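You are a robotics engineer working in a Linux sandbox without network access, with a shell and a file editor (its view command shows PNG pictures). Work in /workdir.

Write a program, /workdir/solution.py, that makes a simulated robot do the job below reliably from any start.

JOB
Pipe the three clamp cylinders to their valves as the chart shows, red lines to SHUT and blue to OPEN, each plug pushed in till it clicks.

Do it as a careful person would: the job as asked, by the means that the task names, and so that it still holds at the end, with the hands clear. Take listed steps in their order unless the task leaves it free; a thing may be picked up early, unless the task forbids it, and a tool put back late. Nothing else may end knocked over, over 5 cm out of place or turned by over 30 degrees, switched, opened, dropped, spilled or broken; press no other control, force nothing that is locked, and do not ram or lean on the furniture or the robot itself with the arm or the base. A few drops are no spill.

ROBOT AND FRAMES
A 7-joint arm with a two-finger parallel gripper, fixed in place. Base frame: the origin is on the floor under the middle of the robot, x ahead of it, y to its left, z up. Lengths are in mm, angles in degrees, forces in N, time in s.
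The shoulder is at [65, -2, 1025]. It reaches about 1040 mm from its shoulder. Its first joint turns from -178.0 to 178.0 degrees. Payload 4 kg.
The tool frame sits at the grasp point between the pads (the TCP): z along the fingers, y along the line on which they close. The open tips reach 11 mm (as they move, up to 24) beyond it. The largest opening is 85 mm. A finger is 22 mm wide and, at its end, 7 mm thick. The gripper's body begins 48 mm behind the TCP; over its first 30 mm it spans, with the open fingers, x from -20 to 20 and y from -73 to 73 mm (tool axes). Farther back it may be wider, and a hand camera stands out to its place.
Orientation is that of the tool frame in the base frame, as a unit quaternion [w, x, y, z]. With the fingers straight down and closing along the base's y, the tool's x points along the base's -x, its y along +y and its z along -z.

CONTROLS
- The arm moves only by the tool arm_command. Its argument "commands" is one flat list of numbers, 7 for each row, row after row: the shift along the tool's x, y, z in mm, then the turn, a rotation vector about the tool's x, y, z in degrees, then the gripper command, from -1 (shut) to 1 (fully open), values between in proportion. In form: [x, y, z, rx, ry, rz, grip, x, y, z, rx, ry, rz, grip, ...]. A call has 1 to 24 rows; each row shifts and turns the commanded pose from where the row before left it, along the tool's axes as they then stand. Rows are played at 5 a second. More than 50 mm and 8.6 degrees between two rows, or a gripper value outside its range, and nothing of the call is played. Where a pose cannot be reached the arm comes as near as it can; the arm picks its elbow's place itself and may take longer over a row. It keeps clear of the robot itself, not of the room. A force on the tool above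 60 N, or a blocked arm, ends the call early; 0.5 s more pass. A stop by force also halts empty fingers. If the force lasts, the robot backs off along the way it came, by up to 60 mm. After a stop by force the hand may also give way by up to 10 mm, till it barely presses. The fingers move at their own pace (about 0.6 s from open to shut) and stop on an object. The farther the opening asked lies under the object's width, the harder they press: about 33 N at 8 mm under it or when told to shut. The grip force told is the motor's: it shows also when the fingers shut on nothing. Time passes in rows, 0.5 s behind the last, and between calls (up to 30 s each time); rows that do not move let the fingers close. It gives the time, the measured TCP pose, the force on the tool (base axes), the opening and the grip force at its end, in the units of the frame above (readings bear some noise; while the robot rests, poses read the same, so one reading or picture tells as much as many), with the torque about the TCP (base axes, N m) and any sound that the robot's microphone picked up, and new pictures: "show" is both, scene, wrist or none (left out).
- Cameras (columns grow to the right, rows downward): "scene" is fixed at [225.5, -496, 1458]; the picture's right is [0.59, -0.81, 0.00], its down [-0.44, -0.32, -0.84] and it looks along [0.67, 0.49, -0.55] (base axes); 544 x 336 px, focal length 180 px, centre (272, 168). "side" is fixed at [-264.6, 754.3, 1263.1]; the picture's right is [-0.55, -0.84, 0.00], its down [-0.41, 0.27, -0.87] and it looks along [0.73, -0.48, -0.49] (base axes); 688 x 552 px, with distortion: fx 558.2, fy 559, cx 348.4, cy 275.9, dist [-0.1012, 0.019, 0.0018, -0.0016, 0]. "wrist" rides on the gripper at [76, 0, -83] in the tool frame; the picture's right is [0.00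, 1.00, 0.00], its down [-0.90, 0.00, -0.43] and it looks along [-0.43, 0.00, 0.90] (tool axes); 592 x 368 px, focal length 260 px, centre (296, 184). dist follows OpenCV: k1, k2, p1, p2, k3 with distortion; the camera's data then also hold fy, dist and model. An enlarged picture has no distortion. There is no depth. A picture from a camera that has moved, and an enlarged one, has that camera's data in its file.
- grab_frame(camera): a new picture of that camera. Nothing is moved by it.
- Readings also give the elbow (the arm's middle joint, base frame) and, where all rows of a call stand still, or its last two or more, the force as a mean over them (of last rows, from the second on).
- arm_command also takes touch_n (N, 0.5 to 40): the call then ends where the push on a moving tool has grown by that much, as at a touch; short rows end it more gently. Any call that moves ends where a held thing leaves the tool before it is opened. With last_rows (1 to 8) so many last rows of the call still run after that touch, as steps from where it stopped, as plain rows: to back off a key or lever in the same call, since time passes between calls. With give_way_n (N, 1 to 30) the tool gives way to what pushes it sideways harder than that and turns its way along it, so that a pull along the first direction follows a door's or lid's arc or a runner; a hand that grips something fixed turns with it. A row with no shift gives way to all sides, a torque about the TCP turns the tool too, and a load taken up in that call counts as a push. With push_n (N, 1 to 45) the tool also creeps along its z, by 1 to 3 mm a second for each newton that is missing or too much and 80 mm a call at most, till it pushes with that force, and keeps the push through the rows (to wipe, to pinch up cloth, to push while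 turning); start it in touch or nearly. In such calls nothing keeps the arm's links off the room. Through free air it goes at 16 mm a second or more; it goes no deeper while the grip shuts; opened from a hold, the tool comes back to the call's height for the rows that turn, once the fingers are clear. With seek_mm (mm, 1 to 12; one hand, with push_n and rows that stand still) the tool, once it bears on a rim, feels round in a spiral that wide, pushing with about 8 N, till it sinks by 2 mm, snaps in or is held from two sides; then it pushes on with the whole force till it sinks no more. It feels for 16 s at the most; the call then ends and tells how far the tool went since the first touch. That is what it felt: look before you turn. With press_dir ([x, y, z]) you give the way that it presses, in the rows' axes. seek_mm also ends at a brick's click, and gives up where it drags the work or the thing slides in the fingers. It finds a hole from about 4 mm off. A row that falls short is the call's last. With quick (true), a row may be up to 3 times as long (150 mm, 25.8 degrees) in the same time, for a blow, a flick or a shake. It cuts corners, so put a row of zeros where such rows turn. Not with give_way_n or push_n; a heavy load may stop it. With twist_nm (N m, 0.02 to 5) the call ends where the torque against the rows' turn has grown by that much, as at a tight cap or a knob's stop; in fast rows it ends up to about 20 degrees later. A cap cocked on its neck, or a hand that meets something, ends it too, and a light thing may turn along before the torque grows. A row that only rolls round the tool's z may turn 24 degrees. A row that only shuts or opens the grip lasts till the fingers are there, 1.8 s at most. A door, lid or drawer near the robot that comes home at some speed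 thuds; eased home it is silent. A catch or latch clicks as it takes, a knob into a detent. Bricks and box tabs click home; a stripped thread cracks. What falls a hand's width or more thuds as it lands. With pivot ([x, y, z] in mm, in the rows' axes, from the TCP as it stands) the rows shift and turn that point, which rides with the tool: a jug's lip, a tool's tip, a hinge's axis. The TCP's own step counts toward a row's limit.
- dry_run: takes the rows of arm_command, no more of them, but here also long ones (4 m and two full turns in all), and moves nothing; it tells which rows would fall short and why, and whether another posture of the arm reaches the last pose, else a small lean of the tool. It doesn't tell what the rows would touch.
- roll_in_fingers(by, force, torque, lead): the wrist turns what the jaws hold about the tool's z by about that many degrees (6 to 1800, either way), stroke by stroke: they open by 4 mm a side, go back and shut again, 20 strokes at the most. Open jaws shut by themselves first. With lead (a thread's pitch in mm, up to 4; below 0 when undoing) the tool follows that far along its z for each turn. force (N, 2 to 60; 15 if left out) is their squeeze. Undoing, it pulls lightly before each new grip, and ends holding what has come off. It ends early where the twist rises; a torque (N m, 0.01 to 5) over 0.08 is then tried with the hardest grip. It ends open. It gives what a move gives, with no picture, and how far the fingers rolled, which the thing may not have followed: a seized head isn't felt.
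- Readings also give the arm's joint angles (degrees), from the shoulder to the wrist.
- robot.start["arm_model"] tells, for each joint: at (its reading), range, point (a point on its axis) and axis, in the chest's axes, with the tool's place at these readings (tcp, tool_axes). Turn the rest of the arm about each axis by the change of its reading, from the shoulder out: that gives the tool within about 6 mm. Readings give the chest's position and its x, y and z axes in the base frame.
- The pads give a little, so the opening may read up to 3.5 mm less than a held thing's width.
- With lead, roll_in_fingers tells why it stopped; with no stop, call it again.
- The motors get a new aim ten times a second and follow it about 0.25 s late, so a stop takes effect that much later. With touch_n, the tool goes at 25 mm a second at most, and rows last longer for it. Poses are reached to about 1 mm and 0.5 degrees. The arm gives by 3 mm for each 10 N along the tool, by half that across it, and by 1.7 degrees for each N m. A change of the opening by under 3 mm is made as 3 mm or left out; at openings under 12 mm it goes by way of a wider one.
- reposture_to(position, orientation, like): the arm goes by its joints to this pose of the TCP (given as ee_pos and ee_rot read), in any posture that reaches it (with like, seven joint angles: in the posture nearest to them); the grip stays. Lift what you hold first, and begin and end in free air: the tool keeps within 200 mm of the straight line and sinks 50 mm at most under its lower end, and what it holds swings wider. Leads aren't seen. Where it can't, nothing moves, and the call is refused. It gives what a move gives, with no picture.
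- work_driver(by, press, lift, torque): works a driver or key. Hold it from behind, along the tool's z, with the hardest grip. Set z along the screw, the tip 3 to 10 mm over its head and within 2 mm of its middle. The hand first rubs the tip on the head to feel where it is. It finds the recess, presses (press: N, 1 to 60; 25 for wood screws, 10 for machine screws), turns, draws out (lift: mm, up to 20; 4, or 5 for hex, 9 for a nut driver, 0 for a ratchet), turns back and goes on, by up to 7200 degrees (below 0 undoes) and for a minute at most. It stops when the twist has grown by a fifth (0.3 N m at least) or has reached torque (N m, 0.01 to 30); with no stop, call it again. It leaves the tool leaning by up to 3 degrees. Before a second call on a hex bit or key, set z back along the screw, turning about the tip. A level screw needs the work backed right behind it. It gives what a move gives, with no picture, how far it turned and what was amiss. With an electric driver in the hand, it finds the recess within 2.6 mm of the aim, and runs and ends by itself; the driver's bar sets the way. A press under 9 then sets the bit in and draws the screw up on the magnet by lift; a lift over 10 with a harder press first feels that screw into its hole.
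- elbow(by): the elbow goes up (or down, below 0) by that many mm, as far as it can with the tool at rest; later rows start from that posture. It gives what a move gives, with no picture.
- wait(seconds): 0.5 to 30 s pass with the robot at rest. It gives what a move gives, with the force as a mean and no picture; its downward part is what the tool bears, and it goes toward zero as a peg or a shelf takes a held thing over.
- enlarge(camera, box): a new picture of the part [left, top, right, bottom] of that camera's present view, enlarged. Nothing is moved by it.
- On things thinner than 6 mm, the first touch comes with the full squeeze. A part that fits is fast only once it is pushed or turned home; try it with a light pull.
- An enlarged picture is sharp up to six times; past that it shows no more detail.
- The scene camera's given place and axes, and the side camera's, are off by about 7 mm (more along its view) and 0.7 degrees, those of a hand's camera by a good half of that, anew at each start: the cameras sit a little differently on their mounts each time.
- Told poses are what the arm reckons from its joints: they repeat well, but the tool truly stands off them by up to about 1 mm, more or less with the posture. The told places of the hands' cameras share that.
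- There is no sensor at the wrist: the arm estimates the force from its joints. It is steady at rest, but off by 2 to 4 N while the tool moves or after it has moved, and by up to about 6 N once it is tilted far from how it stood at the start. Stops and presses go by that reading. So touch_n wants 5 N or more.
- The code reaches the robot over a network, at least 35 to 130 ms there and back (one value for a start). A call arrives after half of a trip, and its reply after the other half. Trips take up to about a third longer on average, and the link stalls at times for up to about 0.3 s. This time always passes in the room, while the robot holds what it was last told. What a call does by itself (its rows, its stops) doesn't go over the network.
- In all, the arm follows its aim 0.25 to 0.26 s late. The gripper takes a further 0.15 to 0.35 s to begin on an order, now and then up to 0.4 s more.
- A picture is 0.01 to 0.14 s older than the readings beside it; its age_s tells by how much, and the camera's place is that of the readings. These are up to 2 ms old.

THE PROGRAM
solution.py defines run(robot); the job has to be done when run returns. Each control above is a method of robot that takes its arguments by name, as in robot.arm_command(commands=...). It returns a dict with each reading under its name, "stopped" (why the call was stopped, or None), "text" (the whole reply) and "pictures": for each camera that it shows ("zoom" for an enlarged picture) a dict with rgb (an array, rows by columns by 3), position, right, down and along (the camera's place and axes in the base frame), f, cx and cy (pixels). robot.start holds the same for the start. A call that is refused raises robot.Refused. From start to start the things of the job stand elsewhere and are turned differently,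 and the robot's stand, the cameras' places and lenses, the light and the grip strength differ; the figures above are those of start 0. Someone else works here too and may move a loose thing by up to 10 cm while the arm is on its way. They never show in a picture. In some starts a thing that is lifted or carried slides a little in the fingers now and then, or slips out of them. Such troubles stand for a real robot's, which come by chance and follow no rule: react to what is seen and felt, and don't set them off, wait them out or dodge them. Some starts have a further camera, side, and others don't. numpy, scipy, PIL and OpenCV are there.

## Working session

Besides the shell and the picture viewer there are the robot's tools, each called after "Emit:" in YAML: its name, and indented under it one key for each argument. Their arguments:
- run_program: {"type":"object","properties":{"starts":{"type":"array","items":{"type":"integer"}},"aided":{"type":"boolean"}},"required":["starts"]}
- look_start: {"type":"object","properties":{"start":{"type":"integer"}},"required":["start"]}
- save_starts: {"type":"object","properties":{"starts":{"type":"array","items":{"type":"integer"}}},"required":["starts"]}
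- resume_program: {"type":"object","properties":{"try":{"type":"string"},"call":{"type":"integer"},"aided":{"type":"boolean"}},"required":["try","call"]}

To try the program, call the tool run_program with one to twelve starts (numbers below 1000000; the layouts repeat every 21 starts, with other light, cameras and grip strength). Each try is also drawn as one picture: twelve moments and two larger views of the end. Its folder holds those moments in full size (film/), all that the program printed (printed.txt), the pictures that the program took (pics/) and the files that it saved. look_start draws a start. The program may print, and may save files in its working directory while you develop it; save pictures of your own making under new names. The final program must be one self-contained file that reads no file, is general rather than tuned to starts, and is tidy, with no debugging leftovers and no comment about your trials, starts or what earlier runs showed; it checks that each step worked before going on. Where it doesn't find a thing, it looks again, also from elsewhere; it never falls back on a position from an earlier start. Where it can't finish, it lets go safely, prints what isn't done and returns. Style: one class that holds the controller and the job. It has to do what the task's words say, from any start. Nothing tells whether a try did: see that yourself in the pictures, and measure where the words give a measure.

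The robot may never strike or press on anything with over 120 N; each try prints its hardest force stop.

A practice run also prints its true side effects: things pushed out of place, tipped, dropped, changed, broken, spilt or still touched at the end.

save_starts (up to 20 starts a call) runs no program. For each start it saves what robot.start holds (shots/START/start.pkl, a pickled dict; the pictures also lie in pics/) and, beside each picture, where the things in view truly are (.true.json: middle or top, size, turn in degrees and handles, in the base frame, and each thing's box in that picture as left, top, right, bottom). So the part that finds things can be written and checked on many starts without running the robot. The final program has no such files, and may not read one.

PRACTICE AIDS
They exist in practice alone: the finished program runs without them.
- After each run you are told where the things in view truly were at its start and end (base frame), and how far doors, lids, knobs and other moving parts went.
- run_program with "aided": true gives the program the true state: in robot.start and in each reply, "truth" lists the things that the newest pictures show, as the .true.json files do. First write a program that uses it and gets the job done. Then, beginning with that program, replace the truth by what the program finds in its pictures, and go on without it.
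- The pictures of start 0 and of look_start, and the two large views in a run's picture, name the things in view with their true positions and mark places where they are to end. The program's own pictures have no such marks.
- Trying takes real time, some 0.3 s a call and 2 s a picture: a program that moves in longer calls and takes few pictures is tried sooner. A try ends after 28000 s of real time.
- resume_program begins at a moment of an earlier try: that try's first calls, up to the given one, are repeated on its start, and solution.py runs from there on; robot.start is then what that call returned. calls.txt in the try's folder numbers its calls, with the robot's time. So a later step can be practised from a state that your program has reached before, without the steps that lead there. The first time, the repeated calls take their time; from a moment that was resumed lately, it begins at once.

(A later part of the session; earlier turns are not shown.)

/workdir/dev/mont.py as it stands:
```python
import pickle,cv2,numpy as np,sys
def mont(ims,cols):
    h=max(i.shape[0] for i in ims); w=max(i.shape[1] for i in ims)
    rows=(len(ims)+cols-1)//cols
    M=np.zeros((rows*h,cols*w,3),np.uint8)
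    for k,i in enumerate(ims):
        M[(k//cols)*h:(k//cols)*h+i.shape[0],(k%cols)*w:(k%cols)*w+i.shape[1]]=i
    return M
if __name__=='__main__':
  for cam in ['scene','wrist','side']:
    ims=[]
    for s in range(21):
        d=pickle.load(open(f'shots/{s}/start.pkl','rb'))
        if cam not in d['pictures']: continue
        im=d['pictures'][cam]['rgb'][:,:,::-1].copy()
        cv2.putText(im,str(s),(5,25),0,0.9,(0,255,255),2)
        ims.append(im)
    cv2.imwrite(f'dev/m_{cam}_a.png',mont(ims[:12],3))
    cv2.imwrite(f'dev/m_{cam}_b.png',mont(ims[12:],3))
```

Emit:
run_program:
  starts: [0,1,2,3,4,5,6,7,8,9,10,11]
  aided: true

```text
start 0: the program ran to its end; ended at 22 s after 14 calls; force stops 0; side effects: none; picture: runs/010_start0/film.png
truly, at the start (base frame, mm): red air line middle [348.0, 256.0, 743.0]; red air plug middle [146.0, 456.0, 747.0], turned 45.0 degrees; red air plug middle [550.0, 55.0, 747.0], turned 45.0 degrees; red air line middle [407.0, 300.0, 743.0]; red air plug middle [193.0, 488.0, 747.0], turned 49.0 degrees; red air plug middle [621.0, 112.0, 747.0], turned 49.0 degrees; red air line middle [394.0, 401.0, 743.0]; red air plug middle [194.0, 604.0, 747.0], turned 44.0 degrees; red air plug middle [593.0, 197.0, 747.0], turned 44.0 degrees; blue air line middle [462.0, 223.0, 743.0]; blue air plug middle [253.0, 416.0, 747.0], turned 47.0 degrees; blue air plug middle [672.0, 30.0, 747.0], turned 47.0 degrees; blue air line middle [516.0, 253.0, 743.0]; blue air plug middle [321.0, 461.0, 747.0], turned 43.0 degrees; blue air plug middle [710.0, 45.0, 747.0], turned 43.0 degrees; blue air line middle [487.0, 421.0, 743.0]
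truly, at the end (base frame, mm): red air line middle [348.0, 256.0, 743.0]; red air plug middle [146.0, 456.0, 747.0], turned 45.0 degrees; red air plug middle [550.0, 55.0, 747.0], turned 45.0 degrees; red air line middle [407.0, 300.0, 743.0]; red air plug middle [193.0, 488.0, 747.0], turned 49.0 degrees; red air plug middle [621.0, 112.0, 747.0], turned 49.0 degrees; red air line middle [394.0, 401.0, 743.0]; red air plug middle [194.0, 604.0, 747.0], turned 44.0 degrees; red air plug middle [593.0, 197.0, 747.0], turned 44.0 degrees; blue air line middle [462.0, 223.0, 743.0]; blue air plug middle [253.0, 416.0, 747.0], turned 47.0 degrees; blue air plug middle [672.0, 30.0, 747.0], turned 47.0 degrees; blue air line middle [516.0, 253.0, 743.0]; blue air plug middle [321.0, 461.0, 747.0], turned 43.0 degrees; blue air plug middle [710.0, 45.0, 747.0], turned 43.0 degrees; blue air line middle [487.0, 421.0, 743.0]
like [ 31.2  -2.1  -0.  107.6  -7.5  50.4  17.3] 2.49757145572817e-12
repo [ 397.8  243.1 1080.6] err [-0.1  0.2 -0. ] 0.21 F [-2.3, -0.4, -0.3] w 85.3 0.0 t 5.3 [ 34  -2   3 108  -7  51  17]  
move [ 447.3  319.8 1028.7] err [ 0.5 -0.3  0.1] 0.12 F [-1.4, 0.3, -0.2] w 85.3 0.1 t 9.9 [-20  14 -63 132 -20 -14  32]  
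move [322.9 387.4 855.3] err [-0.4 -0.1 -0.4] 0.29 F [1.2, 0.8, 0.7] w 85.3 0.2 t 12.1 [ 34  35 -41 137 -52 -42  41]  
move [401.3 315.7 868. ] err [-0.5 -0.3 -0.1] 0.26 F [1.0, 2.2, -0.5] w 85.3 0.0 t 15.2 [ 20  35 -19  99  -6  48  93]  
move [546.5 164.5 856.2] err [ 0.5 -0.3  0.5] 0.23 F [-2.6, 0.7, 0.3] w 85.3 0.1 t 18.3 [-32  46 -53 124 -48 -11  94]  
move [478.5 240.1 868.7] err [0.5 0.3 0.6] 0.36 F [1.0, 0.6, -0.7] w 85.3 0.0 t 21.4 [   9   42  -48   99 -127  -61   65]

start 1: the program ran to its end; ended at 22 s after 14 calls; force stops 0; side effects: none; picture: runs/010_start1/film.png
truly, at the start (base frame, mm): red air line middle [425.0, 200.0, 743.0]; red air plug middle [230.0, 408.0, 747.0], turned 43.0 degrees; red air plug middle [621.0, -7.0, 747.0], turned 43.0 degrees; red air line middle [412.0, 281.0, 743.0]; red air plug middle [197.0, 469.0, 747.0], turned 49.0 degrees; red air plug middle [627.0, 94.0, 747.0], turned 49.0 degrees; red air line middle [544.0, 315.0, 744.0]; red air plug middle [347.0, 514.0, 747.0], turned 52.0 degrees; red air plug middle [762.0, 141.0, 747.0], turned 58.0 degrees; blue air line middle [479.0, 162.0, 743.0]; blue air plug middle [283.0, 369.0, 747.0], turned 43.0 degrees; blue air plug middle [675.0, -45.0, 747.0], turned 43.0 degrees; blue air line middle [590.0, 189.0, 743.0]; blue air plug middle [390.0, 392.0, 747.0], turned 45.0 degrees; blue air plug middle [790.0, -14.0, 747.0], turned 45.0 degrees; blue air line middle [625.0, 232.0, 745.0]
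truly, at the end (base frame, mm): red air line middle [425.0, 200.0, 743.0]; red air plug middle [230.0, 408.0, 747.0], turned 43.0 degrees; red air plug middle [621.0, -7.0, 747.0], turned 43.0 degrees; red air line middle [412.0, 281.0, 743.0]; red air plug middle [197.0, 469.0, 747.0], turned 49.0 degrees; red air plug middle [627.0, 94.0, 747.0], turned 49.0 degrees; red air line middle [544.0, 315.0, 744.0]; red air plug middle [347.0, 514.0, 747.0], turned 52.0 degrees; red air plug middle [762.0, 141.0, 747.0], turned 58.0 degrees; blue air line middle [479.0, 162.0, 743.0]; blue air plug middle [283.0, 369.0, 747.0], turned 43.0 degrees; blue air plug middle [675.0, -45.0, 747.0], turned 43.0 degrees; blue air line middle [590.0, 189.0, 743.0]; blue air plug middle [390.0, 392.0, 747.0], turned 45.0 degrees; blue air plug middle [790.0, -14.0, 747.0], turned 45.0 degrees; blue air line middle [625.0, 232.0, 745.0]
like [ 12.3   3.7  -0.  101.8 -16.3  54.3  39.9] 1.977642579150487e-13
repo [ 474.7  163.9 1080.2] err [-0.   0.1 -0.4] 0.26 F [0.4, -2.2, 1.5] w 85.0 0.0 t 5.7 [ 15   4   3 102 -17  55  40]  
move [ 523.8  240.8 1028.6] err [ 0.2 -0.2  0. ] 0.21 F [0.3, -0.6, 0.9] w 85.0 0.0 t 8.7 [   2   11  -12  126 -106   25  129]  
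move [399.7 308.3 855.4] err [-0.4 -0.  -0.3] 0.32 F [1.3, -0.4, 0.9] w 85.0 0.1 t 10.9 [  58   28   24  141 -153   30  155]  
move [478.7 236.7 867.8] err [ 0.1 -0.1 -0.3] 0.13 F [-1.2, -0.7, 0.5] w 85.0 0.0 t 14.6 [ 33  37  20  93 -30  60 126]  
move [623.   85.4 856.2] err [ 0.2 -0.2  0.5] 0.12 F [0.9, -0.1, 1.1] w 85.0 0.0 t 17.8 [  5  38  18 110 -86  42 126]  
move [555.  161.  869.3] err [0.2 0.4 1.2] 0.21 F [1.8, -2.0, -0.7] w 85.0 0.1 t 21.5 [ 67  57  78  98 -54  61 -14]

start 2: the program ran to its end; ended at 18 s after 14 calls; force stops 0; side effects: none; picture: runs/010_start2/film.png
truly, at the start (base frame, mm): red air line middle [387.0, 109.0, 743.0]; red air plug middle [206.0, 328.0, 747.0], turned 38.0 degrees; red air plug middle [565.0, -107.0, 747.0], turned 52.0 degrees; red air line middle [474.0, 92.0, 744.0]; red air plug middle [274.0, 288.0, 747.0], turned 48.0 degrees; red air plug middle [685.0, -90.0, 747.0], turned 34.0 degrees; red air line middle [541.0, 150.0, 743.0]; red air plug middle [337.0, 349.0, 747.0], turned 46.0 degrees; red air plug middle [744.0, -50.0, 747.0], turned 46.0 degrees; blue air line middle [444.0, 54.0, 744.0]; blue air plug middle [232.0, 242.0, 747.0], turned 47.0 degrees; blue air plug middle [648.0, -143.0, 747.0], turned 43.0 degrees; blue air line middle [546.0, 35.0, 743.0]; blue air plug middle [365.0, 249.0, 747.0], turned 44.0 degrees; blue air plug middle [727.0, -179.0, 747.0], turned 42.0 degrees; blue air line middle [667.0, 106.0, 743.0]
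truly, at the end (base frame, mm): red air line middle [387.0, 109.0, 743.0]; red air plug middle [206.0, 328.0, 747.0], turned 38.0 degrees; red air plug middle [565.0, -107.0, 747.0], turned 52.0 degrees; red air line middle [474.0, 92.0, 744.0]; red air plug middle [274.0, 288.0, 747.0], turned 48.0 degrees; red air plug middle [685.0, -90.0, 747.0], turned 34.0 degrees; red air line middle [541.0, 150.0, 743.0]; red air plug middle [337.0, 349.0, 747.0], turned 46.0 degrees; red air plug middle [744.0, -50.0, 747.0], turned 46.0 degrees; blue air line middle [444.0, 54.0, 744.0]; blue air plug middle [232.0, 242.0, 747.0], turned 47.0 degrees; blue air plug middle [648.0, -143.0, 747.0], turned 43.0 degrees; blue air line middle [546.0, 35.0, 743.0]; blue air plug middle [365.0, 249.0, 747.0], turned 44.0 degrees; blue air plug middle [727.0, -179.0, 747.0], turned 42.0 degrees; blue air line middle [667.0, 106.0, 743.0]
like [-12.2   3.2  -0.  102.3 -23.6  62.5  66. ] 2.0368117506208563e-12
repo [ 471.9   24.5 1080.2] err [-0.2 -0.4 -0.4] 0.25 F [-0.2, -0.4, -1.3] w 85.2 0.0 t 3.9 [-13   3   0 102 -24  62  66]  
move [ 520.9  102.  1028.6] err [-0.1 -0.1  0. ] 0.27 F [-2.1, 1.9, -1.1] w 85.2 0.1 t 6.3 [-24  11 -10 126 -82  43 124]  
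move [426.5 154.4 895. ] err [ 29.1 -15.1  39.3] 3.21 F [-0.7, 0.3, 0.3] w 85.2 0.1 t 8.8 [ -24   22  -32  145 -136   24  177]  ['out of reach, approached as far as the arm can: row 5 (row 5: joint 4, 7 at its end (1 is at the shoulder); short by 14.0 mm and 1.0 degrees)']
move [448.  131.  883.8] err [-28.   33.   15.7] 48.46 F [-1.0, 1.3, -0.6] w 85.2 0.0 t 13.0 [ -26  111 -146  123  -91 -116  176]  ['out of reach, approached as far as the arm can: row 5 (row 5: joint 6, 7 at its end (1 is at the shoulder); short by 3.0 mm and 3.0 degrees)']
move [450.9 125.6 883.2] err [-169.3  178.8   27.5] 33.81 F [-1.1, 1.2, 0.0] w 85.2 0.1 t 14.0 [ -26  111 -146  123  -90 -117  176]  ['out of reach, approached as far as the arm can: row 1 (row 1: joint 6, 7 at its end (1 is at the shoulder); short by 30.0 mm and 4.0 degrees)']
move [551.6  21.9 867.7] err [-0.6  0.1 -0.4] 0.31 F [-0.7, -0.4, -2.0] w 85.2 0.1 t 18.0 [-33  75 -98 104 -92 -98  74]

start 3: the program ran to its end; ended at 20 s after 14 calls; force stops 0; side effects: none; picture: runs/010_start3/film.png
truly, at the start (base frame, mm): red air line middle [415.0, 181.0, 743.0]; red air plug middle [216.0, 385.0, 747.0], turned 44.0 degrees; red air plug middle [613.0, -23.0, 747.0], turned 44.0 degrees; red air line middle [399.0, 314.0, 743.0]; red air plug middle [195.0, 513.0, 747.0], turned 46.0 degrees; red air plug middle [604.0, 115.0, 747.0], turned 46.0 degrees; red air line middle [503.0, 338.0, 743.0]; red air plug middle [305.0, 543.0, 747.0], turned 44.0 degrees; red air plug middle [700.0, 133.0, 747.0], turned 44.0 degrees; blue air line middle [488.0, 182.0, 743.0]; blue air plug middle [284.0, 381.0, 747.0], turned 46.0 degrees; blue air plug middle [692.0, -16.0, 747.0], turned 46.0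 degrees; blue air line middle [570.0, 208.0, 743.0]; blue air plug middle [361.0, 402.0, 747.0], turned 47.0 degrees; blue air plug middle [780.0, 15.0, 747.0], turned 47.0 degrees; blue air line middle [628.0, 276.0, 743.0]
truly, at the end (base frame, mm): red air line middle [415.0, 181.0, 743.0]; red air plug middle [216.0, 385.0, 747.0], turned 44.0 degrees; red air plug middle [613.0, -23.0, 747.0], turned 44.0 degrees; red air line middle [399.0, 314.0, 743.0]; red air plug middle [195.0, 513.0, 747.0], turned 46.0 degrees; red air plug middle [604.0, 115.0, 747.0], turned 46.0 degrees; red air line middle [503.0, 338.0, 743.0]; red air plug middle [305.0, 543.0, 747.0], turned 44.0 degrees; red air plug middle [700.0, 133.0, 747.0], turned 44.0 degrees; blue air line middle [488.0, 182.0, 743.0]; blue air plug middle [284.0, 381.0, 747.0], turned 46.0 degrees; blue air plug middle [692.0, -16.0, 747.0], turned 46.0 degrees; blue air line middle [570.0, 208.0, 743.0]; blue air plug middle [361.0, 402.0, 747.0], turned 47.0 degrees; blue air plug middle [780.0, 15.0, 747.0], turned 47.0 degrees; blue air line middle [628.0, 276.0, 743.0]
like [ 16.2   2.8  -0.  102.7 -14.7  53.2  35.5] 3.84020584397985e-12
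repo [ 462.9  183.8 1081.1] err [0.2 0.  0.5] 0.23 F [0.6, 1.8, -1.9] w 85.2 0.0 t 3.9 [ 27   2  11 103 -16  53  37]  
move [ 511.7  260.7 1028.6] err [ 0.1 -0.3  0. ] 0.3 F [0.6, -3.1, -5.0] w 85.2 0.1 t 7.1 [  20   10    5  128 -111   26  130]  
move [387.4 328.3 855.5] err [-0.7 -0.  -0.2] 0.24 F [0.5, -1.4, -3.6] w 85.2 0.2 t 9.2 [  69   30   31  141 -152   31  149]  
move [466.8 256.4 868. ] err [ 0.2 -0.4 -0.1] 0.26 F [1.2, -0.1, -1.5] w 85.2 0.1 t 12.9 [ 37  37  22  94 -32  60 125]  
move [611.2 105.6 855.6] err [ 0.4 -0.  -0.1] 0.33 F [1.1, -1.7, -4.9] w 85.2 0.1 t 16.0 [ 10  38  21 113 -90  42 127]  
move [542.8 180.7 868.3] err [-0.   0.1  0.2] 0.37 F [1.1, -0.8, -0.4] w 85.2 0.1 t 19.8 [ 69  55  75  98 -51  59 -18]

start 4: the program ran to its end; ended at 21 s after 14 calls; force stops 0; side effects: none; picture: runs/010_start4/film.png
truly, at the start (base frame, mm): red air line middle [445.0, 153.0, 743.0]; red air plug middle [246.0, 357.0, 747.0], turned 44.0 degrees; red air plug middle [643.0, -52.0, 747.0], turned 44.0 degrees; red air line middle [439.0, 316.0, 743.0]; red air plug middle [255.0, 533.0, 747.0], turned 40.0 degrees; red air plug middle [623.0, 99.0, 747.0], turned 39.0 degrees; red air line middle [561.0, 251.0, 743.0]; red air plug middle [359.0, 451.0, 747.0], turned 45.0 degrees; red air plug middle [764.0, 50.0, 747.0], turned 45.0 degrees; blue air line middle [519.0, 114.0, 743.0]; blue air plug middle [331.0, 328.0, 747.0], turned 41.0 degrees; blue air plug middle [708.0, -99.0, 747.0], turned 41.0 degrees; blue air line middle [467.0, 240.0, 743.0]; blue air plug middle [242.0, 415.0, 747.0], turned 52.0 degrees; blue air plug middle [692.0, 65.0, 747.0], turned 52.0 degrees; blue air line middle [623.0, 269.0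, 743.0]
truly, at the end (base frame, mm): red air line middle [445.0, 153.0, 743.0]; red air plug middle [246.0, 357.0, 747.0], turned 44.0 degrees; red air plug middle [643.0, -52.0, 747.0], turned 44.0 degrees; red air line middle [439.0, 316.0, 743.0]; red air plug middle [255.0, 533.0, 747.0], turned 40.0 degrees; red air plug middle [623.0, 99.0, 747.0], turned 39.0 degrees; red air line middle [561.0, 251.0, 743.0]; red air plug middle [359.0, 451.0, 747.0], turned 45.0 degrees; red air plug middle [764.0, 50.0, 747.0], turned 45.0 degrees; blue air line middle [519.0, 114.0, 743.0]; blue air plug middle [331.0, 328.0, 747.0], turned 41.0 degrees; blue air plug middle [708.0, -99.0, 747.0], turned 41.0 degrees; blue air line middle [467.0, 240.0, 743.0]; blue air plug middle [242.0, 415.0, 747.0], turned 52.0 degrees; blue air plug middle [692.0, 65.0, 747.0], turned 52.0 degrees; blue air line middle [623.0, 269.0, 743.0]
like [ 11.3   3.1  -0.  102.4 -16.7  54.5  41. ] 1.48493653328455e-12
repo [ 471.2  158.  1080.7] err [-0.   0.2  0.1] 0.33 F [-0.4, 1.0, 1.1] w 85.1 0.1 t 5.8 [  2   3 -10 102 -15  54  40]  
move [ 520.2  234.8 1028.8] err [ 0.1 -0.2  0.2] 0.26 F [0.2, 0.1, 3.0] w 85.1 0.0 t 8.6 [  -6   11  -20  127 -105   24  129]  
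move [396.2 302.  855.6] err [-0.4 -0.3 -0.1] 0.36 F [0.6, 0.5, 0.5] w 85.1 0.0 t 10.9 [  57   28   23  142 -154   32  156]  
move [475.2 230.9 868. ] err [ 0.1  0.1 -0.1] 0.35 F [-0.4, 0.6, 1.5] w 85.1 0.0 t 14.5 [ 30  36  17  94 -28  59 125]  
move [619.6  79.6 855.7] err [ 0.3 -0.  -0. ] 0.06 F [-1.0, 1.7, 0.7] w 85.1 0.0 t 17.5 [  0  38  12 111 -85  38 127]  
move [551.6 155.  869. ] err [0.3 0.4 0.9] 0.31 F [-0.4, -1.6, 1.5] w 85.1 0.0 t 21.3 [ 67  55  76  99 -53  59 -13]

start 5: the program ran to its end; ended at 20 s after 14 calls; force stops 0; side effects: none; picture: runs/010_start5/film.png
truly, at the start (base frame, mm): red air line middle [436.0, 193.0, 743.0]; red air plug middle [241.0, 401.0, 747.0], turned 43.0 degrees; red air plug middle [631.0, -15.0, 747.0], turned 43.0 degrees; red air line middle [540.0, 176.0, 743.0]; red air plug middle [338.0, 377.0, 747.0], turned 45.0 degrees; red air plug middle [742.0, -25.0, 747.0], turned 45.0 degrees; red air line middle [505.0, 341.0, 744.0]; red air plug middle [307.0, 545.0, 747.0], turned 43.0 degrees; red air plug middle [723.0, 159.0, 747.0], turned 55.0 degrees; blue air line middle [505.0, 156.0, 743.0]; blue air plug middle [302.0, 357.0, 747.0], turned 45.0 degrees; blue air plug middle [709.0, -43.0, 747.0], turned 45.0 degrees; blue air line middle [634.0, 175.0, 743.0]; blue air plug middle [412.0, 353.0, 747.0], turned 51.0 degrees; blue air plug middle [856.0, -4.0, 747.0], turned 50.0 degrees; blue air line middle [588.0, 260.0, 744.0]
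truly, at the end (base frame, mm): red air line middle [436.0, 193.0, 743.0]; red air plug middle [241.0, 401.0, 747.0], turned 43.0 degrees; red air plug middle [631.0, -15.0, 747.0], turned 43.0 degrees; red air line middle [540.0, 176.0, 743.0]; red air plug middle [338.0, 377.0, 747.0], turned 45.0 degrees; red air plug middle [742.0, -25.0, 747.0], turned 45.0 degrees; red air line middle [505.0, 341.0, 744.0]; red air plug middle [307.0, 545.0, 747.0], turned 43.0 degrees; red air plug middle [723.0, 159.0, 747.0], turned 55.0 degrees; blue air line middle [505.0, 156.0, 743.0]; blue air plug middle [302.0, 357.0, 747.0], turned 45.0 degrees; blue air plug middle [709.0, -43.0, 747.0], turned 45.0 degrees; blue air line middle [634.0, 175.0, 743.0]; blue air plug middle [412.0, 353.0, 747.0], turned 51.0 degrees; blue air plug middle [856.0, -4.0, 747.0], turned 50.0 degrees; blue air line middle [588.0, 260.0, 744.0]
like [  9.4   6.3  -0.   98.9 -17.4  55.4  43.1] 1.392498621486066e-12
repo [ 496.8  150.9 1080.8] err [-0.1  0.1  0.2] 0.36 F [-0.1, 0.9, -1.2] w 85.1 0.1 t 5.6 [  7   6  -3  99 -16  55  42]  
move [ 545.9  228.1 1028.9] err [0.1 0.1 0.3] 0.21 F [1.4, -0.7, 0.5] w 85.1 0.0 t 8.2 [  -6   14  -17  123 -100   25  126]  
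move [422.  294.4 855.3] err [-0.3 -0.9 -0.4] 0.19 F [0.9, -0.1, -1.4] w 85.1 0.1 t 10.2 [  50   28   20  139 -149   30  156]  
move [501.2 223.7 868.4] err [ 0.4 -0.1  0.3] 0.14 F [0.0, 0.2, -0.4] w 85.1 0.0 t 13.9 [ 28  39  17  89 -28  62 126]  
move [645.1  72.6 855.4] err [ 0.1 -0.  -0.3] 0.33 F [0.0, -0.4, -1.0] w 85.1 0.1 t 16.9 [  0  40  14 105 -81  40 121]  
move [576.7 147.7 868.6] err [-0.3  0.1  0.5] 0.25 F [-0.6, 0.2, -0.3] w 85.1 0.1 t 20.3 [ 63  57  76  95 -54  61 -13]

start 6: the program ran to its end; ended at 22 s after 14 calls; force stops 0; side effects: none; picture: runs/010_start6/film.png
truly, at the start (base frame, mm): red air line middle [393.0, 175.0, 743.0]; red air plug middle [197.0, 382.0, 747.0], turned 43.0 degrees; red air plug middle [589.0, -32.0, 747.0], turned 43.0 degrees; red air line middle [420.0, 292.0, 743.0]; red air plug middle [250.0, 514.0, 747.0], turned 36.0 degrees; red air plug middle [581.0, 62.0, 747.0], turned 40.0 degrees; red air line middle [514.0, 288.0, 744.0]; red air plug middle [301.0, 476.0, 747.0], turned 49.0 degrees; red air plug middle [727.0, 102.0, 747.0], turned 42.0 degrees; blue air line middle [498.0, 116.0, 743.0]; blue air plug middle [297.0, 318.0, 747.0], turned 45.0 degrees; blue air plug middle [699.0, -85.0, 747.0], turned 45.0 degrees; blue air line middle [553.0, 177.0, 744.0]; blue air plug middle [338.0, 355.0, 747.0], turned 54.0 degrees; blue air plug middle [752.0, -22.0, 747.0], turned 47.0 degrees; blue air line middle [572.0, 252.0, 743.0]
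truly, at the end (base frame, mm): red air line middle [393.0, 175.0, 743.0]; red air plug middle [197.0, 382.0, 747.0], turned 43.0 degrees; red air plug middle [589.0, -32.0, 747.0], turned 43.0 degrees; red air line middle [420.0, 292.0, 743.0]; red air plug middle [250.0, 514.0, 747.0], turned 36.0 degrees; red air plug middle [581.0, 62.0, 747.0], turned 40.0 degrees; red air line middle [514.0, 288.0, 744.0]; red air plug middle [301.0, 476.0, 747.0], turned 49.0 degrees; red air plug middle [727.0, 102.0, 747.0], turned 42.0 degrees; blue air line middle [498.0, 116.0, 743.0]; blue air plug middle [297.0, 318.0, 747.0], turned 45.0 degrees; blue air plug middle [699.0, -85.0, 747.0], turned 45.0 degrees; blue air line middle [553.0, 177.0, 744.0]; blue air plug middle [338.0, 355.0, 747.0], turned 54.0 degrees; blue air plug middle [752.0, -22.0, 747.0], turned 47.0 degrees; blue air line middle [572.0, 252.0, 743.0]
like [ 10.7   0.6   0.  105.  -17.   54.5  41.8] 4.642869404803808e-13
repo [ 454.3  150.6 1080.6] err [ 0.4 -0.  -0. ] 0.26 F [1.7, -0.2, -0.1] w 85.1 0.2 t 5.7 [ -5   1 -16 104 -16  54  41]  
move [ 502.9  227.3 1028.4] err [ 0.1 -0.5 -0.2] 0.32 F [0.8, 1.3, -0.6] w 85.1 0.1 t 8.7 [  -8    9  -21  130 -106   25  131]  
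move [378.7 295.2 856. ] err [-0.6  0.   0.3] 0.16 F [1.5, 1.3, -1.3] w 85.1 0.0 t 10.8 [  54   26   17  145 -161   32  164]  
move [458.1 223.2 867.7] err [ 0.3 -0.5 -0.4] 0.31 F [0.9, 0.4, -0.6] w 85.1 0.0 t 14.8 [ 26  34  10  97 -24  56 123]  
move [602.5  72.1 856.1] err [ 0.5 -0.3  0.4] 0.05 F [0.1, 1.1, -1.7] w 85.1 0.1 t 17.9 [ -5  36   6 114 -84  36 129]  
move [534.1 147.3 868.7] err [ 0.1 -0.1  0.6] 0.24 F [1.5, -1.1, -0.7] w 85.1 0.0 t 21.6 [ 67  52  74 103 -49  55 -14]

start 7: the program ran to its end; ended at 19 s after 14 calls; force stops 0; side effects: none; picture: runs/010_start7/film.png
truly, at the start (base frame, mm): red air line middle [432.0, 187.0, 743.0]; red air plug middle [232.0, 390.0, 747.0], turned 45.0 degrees; red air plug middle [632.0, -16.0, 747.0], turned 45.0 degrees; red air line middle [474.0, 266.0, 743.0]; red air plug middle [285.0, 479.0, 747.0], turned 42.0 degrees; red air plug middle [664.0, 54.0, 747.0], turned 42.0 degrees; red air line middle [528.0, 319.0, 744.0]; red air plug middle [337.0, 527.0, 747.0], turned 41.0 degrees; red air plug middle [711.0, 103.0, 747.0], turned 52.0 degrees; blue air line middle [536.0, 136.0, 743.0]; blue air plug middle [334.0, 336.0, 747.0], turned 45.0 degrees; blue air plug middle [739.0, -64.0, 747.0], turned 45.0 degrees; blue air line middle [653.0, 190.0, 743.0]; blue air plug middle [424.0, 354.0, 747.0], turned 47.0 degrees; blue air plug middle [884.0, 25.0, 747.0], turned 55.0 degrees; blue air line middle [630.0, 281.0, 743.0]
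truly, at the end (base frame, mm): red air line middle [432.0, 187.0, 743.0]; red air plug middle [232.0, 390.0, 747.0], turned 45.0 degrees; red air plug middle [632.0, -16.0, 747.0], turned 45.0 degrees; red air line middle [474.0, 266.0, 743.0]; red air plug middle [285.0, 479.0, 747.0], turned 42.0 degrees; red air plug middle [664.0, 54.0, 747.0], turned 42.0 degrees; red air line middle [528.0, 319.0, 744.0]; red air plug middle [337.0, 527.0, 747.0], turned 41.0 degrees; red air plug middle [711.0, 103.0, 747.0], turned 52.0 degrees; blue air line middle [536.0, 136.0, 743.0]; blue air plug middle [334.0, 336.0, 747.0], turned 45.0 degrees; blue air plug middle [739.0, -64.0, 747.0], turned 45.0 degrees; blue air line middle [653.0, 190.0, 743.0]; blue air plug middle [424.0, 354.0, 747.0], turned 47.0 degrees; blue air plug middle [884.0, 25.0, 747.0], turned 55.0 degrees; blue air line middle [630.0, 281.0, 743.0]
like [ 11.3   7.5  -0.   97.4 -16.6  55.1  40.9] 3.447812796746211e-13
repo [ 504.5  162.9 1080.9] err [ 0.1 -0.9  0.3] 0.07 F [0.9, -1.1, 1.0] w 85.2 0.0 t 3.7 [ 12   8   2  97 -17  55  41]  
move [ 552.9  240.6 1028.2] err [-0.4 -0.4 -0.4] 0.25 F [-1.7, -0.9, -0.1] w 85.2 0.0 t 6.4 [  -6   16  -21  122 -102   22  126]  
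move [429.6 307.9 855.7] err [-0.2 -0.4 -0. ] 0.26 F [1.2, -0.5, -0.9] w 85.2 0.2 t 8.5 [  51   29   20  137 -149   29  154]  
move [508.1 236.9 868.1] err [-0.2  0.1  0. ] 0.13 F [-1.1, -2.9, -2.6] w 85.2 0.1 t 12.2 [ 27  40  13  87 -26  62 122]  
move [652.6  85.1 855.7] err [ 0.1 -0.5 -0. ] 0.22 F [0.2, -1.5, -0.3] w 85.2 0.1 t 15.2 [ -2  40   8 104 -79  36 120]  
move [584.1 160.5 868.6] err [-0.4 -0.1  0.5] 0.16 F [1.7, -0.1, -0.6] w 85.2 0.0 t 18.6 [ 62  57  74  92 -52  61 -16]

start 8: the program ran to its end; ended at 21 s after 14 calls; force stops 0; side effects: none; picture: runs/010_start8/film.png
truly, at the start (base frame, mm): red air line middle [363.0, 170.0, 743.0]; red air plug middle [168.0, 378.0, 747.0], turned 43.0 degrees; red air plug middle [558.0, -38.0, 747.0], turned 43.0 degrees; red air line middle [380.0, 292.0, 743.0]; red air plug middle [190.0, 504.0, 747.0], turned 42.0 degrees; red air plug middle [570.0, 80.0, 747.0], turned 42.0 degrees; red air line middle [472.0, 383.0, 743.0]; red air plug middle [287.0, 599.0, 747.0], turned 37.0 degrees; red air plug middle [661.0, 169.0, 747.0], turned 41.0 degrees; blue air line middle [463.0, 146.0, 743.0]; blue air plug middle [253.0, 339.0, 747.0], turned 47.0 degrees; blue air plug middle [673.0, -47.0, 747.0], turned 47.0 degrees; blue air line middle [554.0, 173.0, 743.0]; blue air plug middle [346.0, 368.0, 747.0], turned 47.0 degrees; blue air plug middle [762.0, -22.0, 747.0], turned 47.0 degrees; blue air line middle [513.0, 263.0, 743.0]
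truly, at the end (base frame, mm): red air line middle [363.0, 170.0, 743.0]; red air plug middle [168.0, 378.0, 747.0], turned 43.0 degrees; red air plug middle [558.0, -38.0, 747.0], turned 43.0 degrees; red air line middle [380.0, 292.0, 743.0]; red air plug middle [190.0, 504.0, 747.0], turned 42.0 degrees; red air plug middle [570.0, 80.0, 747.0], turned 42.0 degrees; red air line middle [472.0, 383.0, 743.0]; red air plug middle [287.0, 599.0, 747.0], turned 37.0 degrees; red air plug middle [661.0, 169.0, 747.0], turned 41.0 degrees; blue air line middle [463.0, 146.0, 743.0]; blue air plug middle [253.0, 339.0, 747.0], turned 47.0 degrees; blue air plug middle [673.0, -47.0, 747.0], turned 47.0 degrees; blue air line middle [554.0, 173.0, 743.0]; blue air plug middle [346.0, 368.0, 747.0], turned 47.0 degrees; blue air plug middle [762.0, -22.0, 747.0], turned 47.0 degrees; blue air line middle [513.0, 263.0, 743.0]
like [ 16.3  -3.3  -0.  108.8 -14.7  53.2  35.4] 7.075256459134885e-13
repo [ 420.2  171.7 1081. ] err [ 0.5 -0.1  0.4] 0.27 F [-1.8, 0.5, 0.5] w 85.3 0.0 t 5.7 [ 18  -3   2 108 -14  54  35]  
move [ 468.9  248.6 1028.7] err [ 0.3 -0.4  0.1] 0.26 F [-1.1, 2.5, 0.9] w 85.3 0.0 t 8.8 [  23    4    6  135 -114   26  133]  
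move [367.4 306.7 885.1] err [22.3 -9.6 29.4] 1.86 F [-0.6, 0.5, 0.1] w 85.3 0.0 t 11.2 [  49   20    5  145 -176   27  176]  ['out of reach, approached as far as the arm can: row 6 (row 6: joint 4, 5, 7 at its end (1 is at the shoulder); short by 38.0 mm and 2.0 degrees)']
move [404.5 266.8 874.2] err [-19.1  22.    6.1] 29.5 F [0.3, 2.0, -0.7] w 85.3 0.1 t 15.4 [  -8  103 -133  118  -89 -111  175]  ['out of reach, approached as far as the arm can: row 8 (row 8: joint 7 at its end (1 is at the shoulder); short by 7.0 mm and 7.0 degrees)']
move [567.2  92.9 856. ] err [-0.6 -0.7  0.3] 0.34 F [-2.2, 2.0, 0.3] w 85.3 0.1 t 17.6 [ -45  104 -118  119  -74  -84  158]  
move [499.1 169.  868.7] err [-0.7  0.4  0.6] 0.41 F [-0.9, -1.9, -0.1] w 85.3 0.1 t 20.7 [-13  70 -93 104 -98 -97  54]

start 9: the program ran to its end; ended at 24 s after 14 calls; force stops 0; side effects: none; picture: runs/010_start9/film.png
truly, at the start (base frame, mm): red air line middle [201.0, -335.0, 743.0]; red air plug middle [404.0, -134.0, 747.0], turned -45.0 degrees; red air plug middle [-1.0, -536.0, 747.0], turned -45.0 degrees; red air line middle [277.0, -353.0, 743.0]; red air plug middle [469.0, -142.0, 747.0], turned -42.0 degrees; red air plug middle [85.0, -564.0, 747.0], turned -42.0 degrees; red air line middle [397.0, -381.0, 744.0]; red air plug middle [559.0, -153.0, 747.0], turned -36.0 degrees; red air plug middle [234.0, -595.0, 747.0], turned -59.0 degrees; blue air line middle [188.0, -416.0, 743.0]; blue air plug middle [364.0, -192.0, 747.0], turned -38.0 degrees; blue air plug middle [-4.0, -625.0, 747.0], turned -45.0 degrees; blue air line middle [245.0, -461.0, 743.0]; blue air plug middle [444.0, -258.0, 747.0], turned -44.0 degrees; blue air plug middle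 [46.0, -665.0, 747.0], turned -44.0 degrees; blue air line middle [270.0, -521.0, 743.0]
truly, at the end (base frame, mm): red air line middle [201.0, -335.0, 743.0]; red air plug middle [404.0, -134.0, 747.0], turned -45.0 degrees; red air plug middle [-1.0, -536.0, 747.0], turned -45.0 degrees; red air line middle [277.0, -353.0, 743.0]; red air plug middle [469.0, -142.0, 747.0], turned -42.0 degrees; red air plug middle [85.0, -564.0, 747.0], turned -42.0 degrees; red air line middle [397.0, -381.0, 744.0]; red air plug middle [559.0, -153.0, 747.0], turned -36.0 degrees; red air plug middle [234.0, -595.0, 747.0], turned -59.0 degrees; blue air line middle [188.0, -416.0, 743.0]; blue air plug middle [364.0, -192.0, 747.0], turned -38.0 degrees; blue air plug middle [-4.0, -625.0, 747.0], turned -45.0 degrees; blue air line middle [245.0, -461.0, 743.0]; blue air plug middle [444.0, -258.0, 747.0], turned -44.0 degrees; blue air plug middle [46.0, -665.0, 747.0], turned -44.0 degrees; blue air line middle [270.0, -521.0, 743.0]
like [-81.2  -2.5  -0.  108.1 -17.7  55.2  43.9] 2.816038088685654e-12
repo [ 197.1 -373.6 1080.3] err [ 0.2 -0.2 -0.3] 0.17 F [1.2, -0.4, -0.1] w 85.0 0.0 t 9.8 [-78  -3   3 108 -17  55  44]  
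move [ 274.2 -422.3 1028.7] err [0.1 0.  0.1] 0.32 F [1.2, 1.5, 1.0] w 85.0 0.1 t 12.4 [ -76    5    7  134 -102   31  128]  
move [ 319.5 -341.   914.4] err [-22.  -42.2  58.7] 4.53 F [-0.6, 1.3, -1.2] w 85.0 0.2 t 14.7 [ -70   16  -11  145 -161   25  175]  ['out of reach, approached as far as the arm can: row 5 (row 5: joint 4, 7 at its end (1 is at the shoulder); short by 38.0 mm and 2.0 degrees)']
move [ 291.4 -362.3  887.4] err [21.4 15.  19.3] 36.48 F [1.6, 1.6, 0.3] w 85.0 0.1 t 18.3 [-113   95 -123  120  -94  -94  175]  ['out of reach, approached as far as the arm can: row 7 (row 7: joint 7 at its end (1 is at the shoulder); short by 5.0 mm and 6.0 degrees)']
move [ 118.8 -521.6  856.1] err [ 0.  -0.1  0.4] 0.3 F [1.5, 1.9, -0.3] w 85.0 0.0 t 20.5 [-139  104 -118  116  -76  -82  165]  
move [ 194.3 -452.7  868.9] err [0.5 0.8 0.8] 0.24 F [-0.8, 0.0, -1.8] w 85.0 0.0 t 23.6 [-108   72  -95  105  -96  -98   58]

start 10: the program ran to its end; ended at 21 s after 14 calls; force stops 0; side effects: none; picture: runs/010_start10/film.png
truly, at the start (base frame, mm): red air line middle [405.0, 63.0, 743.0]; red air plug middle [201.0, 261.0, 747.0], turned 46.0 degrees; red air plug middle [610.0, -136.0, 747.0], turned 46.0 degrees; red air line middle [411.0, 192.0, 743.0]; red air plug middle [214.0, 398.0, 747.0], turned 44.0 degrees; red air plug middle [610.0, -13.0, 747.0], turned 44.0 degrees; red air line middle [443.0, 287.0, 743.0]; red air plug middle [271.0, 513.0, 747.0], turned 39.0 degrees; red air plug middle [612.0, 60.0, 747.0], turned 37.0 degrees; blue air line middle [479.0, 43.0, 743.0]; blue air plug middle [274.0, 241.0, 747.0], turned 46.0 degrees; blue air plug middle [685.0, -153.0, 747.0], turned 46.0 degrees; blue air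 line middle [436.0, 119.0, 743.0]; blue air plug middle [220.0, 304.0, 747.0], turned 50.0 degrees; blue air plug middle [653.0, -66.0, 747.0], turned 50.0 degrees; blue air line middle [491.0, 247.0, 744.0]
truly, at the end (base frame, mm): red air line middle [405.0, 63.0, 743.0]; red air plug middle [201.0, 261.0, 747.0], turned 46.0 degrees; red air plug middle [610.0, -136.0, 747.0], turned 46.0 degrees; red air line middle [411.0, 192.0, 743.0]; red air plug middle [214.0, 398.0, 747.0], turned 44.0 degrees; red air plug middle [610.0, -13.0, 747.0], turned 44.0 degrees; red air line middle [443.0, 287.0, 743.0]; red air plug middle [271.0, 513.0, 747.0], turned 39.0 degrees; red air plug middle [612.0, 60.0, 747.0], turned 37.0 degrees; blue air line middle [479.0, 43.0, 743.0]; blue air plug middle [274.0, 241.0, 747.0], turned 46.0 degrees; blue air plug middle [685.0, -153.0, 747.0], turned 46.0 degrees; blue air line middle [436.0, 119.0, 743.0]; blue air plug middle [220.0, 304.0, 747.0], turned 50.0 degrees; blue air plug middle [653.0, -66.0, 747.0], turned 50.0 degrees; blue air line middle [491.0, 247.0, 744.0]
like [ -0.4  -6.8  -0.  111.9 -20.7  58.5  53.7] 5.102211086954026e-12
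repo [ 405.8   92.3 1080.3] err [-0.6 -0.1 -0.3] 0.38 F [-0.6, 0.9, -0.7] w 85.1 0.1 t 5.4 [ -2  -7  -2 112 -21  58  54]  
move [ 455.2  169.2 1028.1] err [-0.1 -0.4 -0.5] 0.36 F [-1.7, -0.2, 0.4] w 85.1 0.0 t 7.8 [  3   2   6 138 -94  38 128]  
move [409.3 196.1 963.1] err [ 77.5 -40.9 107.4] 8.68 F [0.3, -1.1, 0.2] w 85.1 0.0 t 11.9 [ -50   16  -68  145 -145   16  175]  ['out of reach, approached as far as the arm can: row 3 (row 3: joint 4, 7 at its end (1 is at the shoulder); short by 27.0 mm and 1.0 degrees)']
move [408.6 178.3 907.2] err [-1.7 12.8 39.1] 35.03 F [0.0, -0.8, -0.3] w 85.1 0.1 t 15.5 [ -18  105 -146  122  -97 -117  176]  ['out of reach, approached as far as the arm can: row 7 (row 7: joint 6, 7 at its end (1 is at the shoulder); short by 5.0 mm and 4.0 degrees)']
move [554.6  13.4 855.9] err [ 0.1 -0.9  0.2] 0.24 F [0.6, 0.1, -0.1] w 85.1 0.1 t 17.8 [ -54  109 -124  118  -79  -89  170]  
move [486.2  89.4 868.7] err [-0.3  0.1  0.6] 0.25 F [0.7, -1.1, 1.2] w 85.1 0.2 t 20.9 [ -24   74 -100  112  -96 -101   56]

start 11: the program ran to its end; ended at 22 s after 14 calls; force stops 0; side effects: none; picture: runs/010_start11/film.png
truly, at the start (base frame, mm): red air line middle [421.0, 182.0, 743.0]; red air plug middle [220.0, 383.0, 747.0], turned 45.0 degrees; red air plug middle [623.0, -20.0, 747.0], turned 45.0 degrees; red air line middle [443.0, 271.0, 743.0]; red air plug middle [252.0, 483.0, 747.0], turned 42.0 degrees; red air plug middle [632.0, 58.0, 747.0], turned 40.0 degrees; red air line middle [517.0, 349.0, 743.0]; red air plug middle [336.0, 569.0, 747.0], turned 39.0 degrees; red air plug middle [697.0, 128.0, 747.0], turned 39.0 degrees; blue air line middle [526.0, 150.0, 743.0]; blue air plug middle [317.0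, 344.0, 747.0], turned 46.0 degrees; blue air plug middle [736.0, -42.0, 747.0], turned 49.0 degrees; blue air line middle [487.0, 203.0, 743.0]; blue air plug middle [277.0, 397.0, 747.0], turned 48.0 degrees; blue air plug middle [694.0, 9.0, 747.0], turned 42.0 degrees; blue air line middle [672.0, 226.0, 743.0]
truly, at the end (base frame, mm): red air line middle [421.0, 182.0, 743.0]; red air plug middle [220.0, 383.0, 747.0], turned 45.0 degrees; red air plug middle [623.0, -20.0, 747.0], turned 45.0 degrees; red air line middle [443.0, 271.0, 743.0]; red air plug middle [252.0, 483.0, 747.0], turned 42.0 degrees; red air plug middle [632.0, 58.0, 747.0], turned 40.0 degrees; red air line middle [517.0, 349.0, 743.0]; red air plug middle [336.0, 569.0, 747.0], turned 39.0 degrees; red air plug middle [697.0, 128.0, 747.0], turned 39.0 degrees; blue air line middle [526.0, 150.0, 743.0]; blue air plug middle [317.0, 344.0, 747.0], turned 46.0 degrees; blue air plug middle [736.0, -42.0, 747.0], turned 49.0 degrees; blue air line middle [487.0, 203.0, 743.0]; blue air plug middle [277.0, 397.0, 747.0], turned 48.0 degrees; blue air plug middle [694.0, 9.0, 747.0], turned 42.0 degrees; blue air line middle [672.0, 226.0, 743.0]
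like [ 12.4   3.5  -0.  102.  -16.3  54.2  39.8] 3.1653750034122836e-13
repo [ 473.5  164.1 1080.6] err [ 0.3 -0.  -0. ] 0.07 F [3.1, -1.8, -1.0] w 85.2 0.0 t 6.0 [  4   4  -9 102 -16  54  39]  
move [ 522.   241.3 1028. ] err [-0.1 -0.  -0.6] 0.18 F [4.2, -3.9, -2.2] w 85.2 0.1 t 9.1 [  -5   12  -20  126 -107   23  130]  
move [398.6 308.7 855.9] err [0.  0.  0.2] 0.34 F [2.8, -2.4, -1.4] w 85.2 0.1 t 11.1 [  57   28   22  141 -154   31  157]  
move [477.1 236.7 868.1] err [-0.  -0.5  0. ] 0.31 F [-0.1, -2.5, 1.0] w 85.2 0.1 t 14.9 [ 31  37  18  93 -29  60 125]  
move [621.8  85.5 855.3] err [ 0.5 -0.4 -0.4] 0.29 F [2.9, -0.5, -3.2] w 85.2 0.1 t 18.0 [  3  38  15 110 -86  39 126]  
move [553.1 160.9 868. ] err [-0.2 -0.  -0.1] 0.24 F [1.6, -1.7, 1.5] w 85.2 0.0 t 21.7 [ 66  54  74  98 -51  58 -15]
```

```bash
cd /workdir; ls runs
```

```text
003_start0
004_start0
005_start0
006_start0
007_start0
008_start0
009_start0
010_start0
010_start1
010_start10
010_start11
010_start2
010_start3
010_start4
010_start5
010_start6
010_start7
010_start8
010_start9
```

```bash
cd /workdir; python3 - <<'E'
import sys; sys.path.insert(0,'dev')
from mont import mont
import pickle,cv2,numpy as np
L=lambda s,n:pickle.load(open(f'runs/010_start{s}/{n}.pkl','rb'))['pic']['rgb'][:,:,::-1].copy()
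ims=[]
for s in range(12):
    im=L(s,'s0')[:250]; cv2.putText(im,str(s),(5,25),0,0.8,(0,255,255),2); ims.append(im)
cv2.imwrite('dev/v.png',mont(ims,3))
ims=[L(s,n) for s in (4,7,11) for n in ('A','B','C','D','chart','s1')]
cv2.imwrite('dev/w.png',cv2.resize(mont(ims,3),None,fx=0.8,fy=0.8,interpolation=cv2.INTER_AREA))
E
```

```text
(no output)
```

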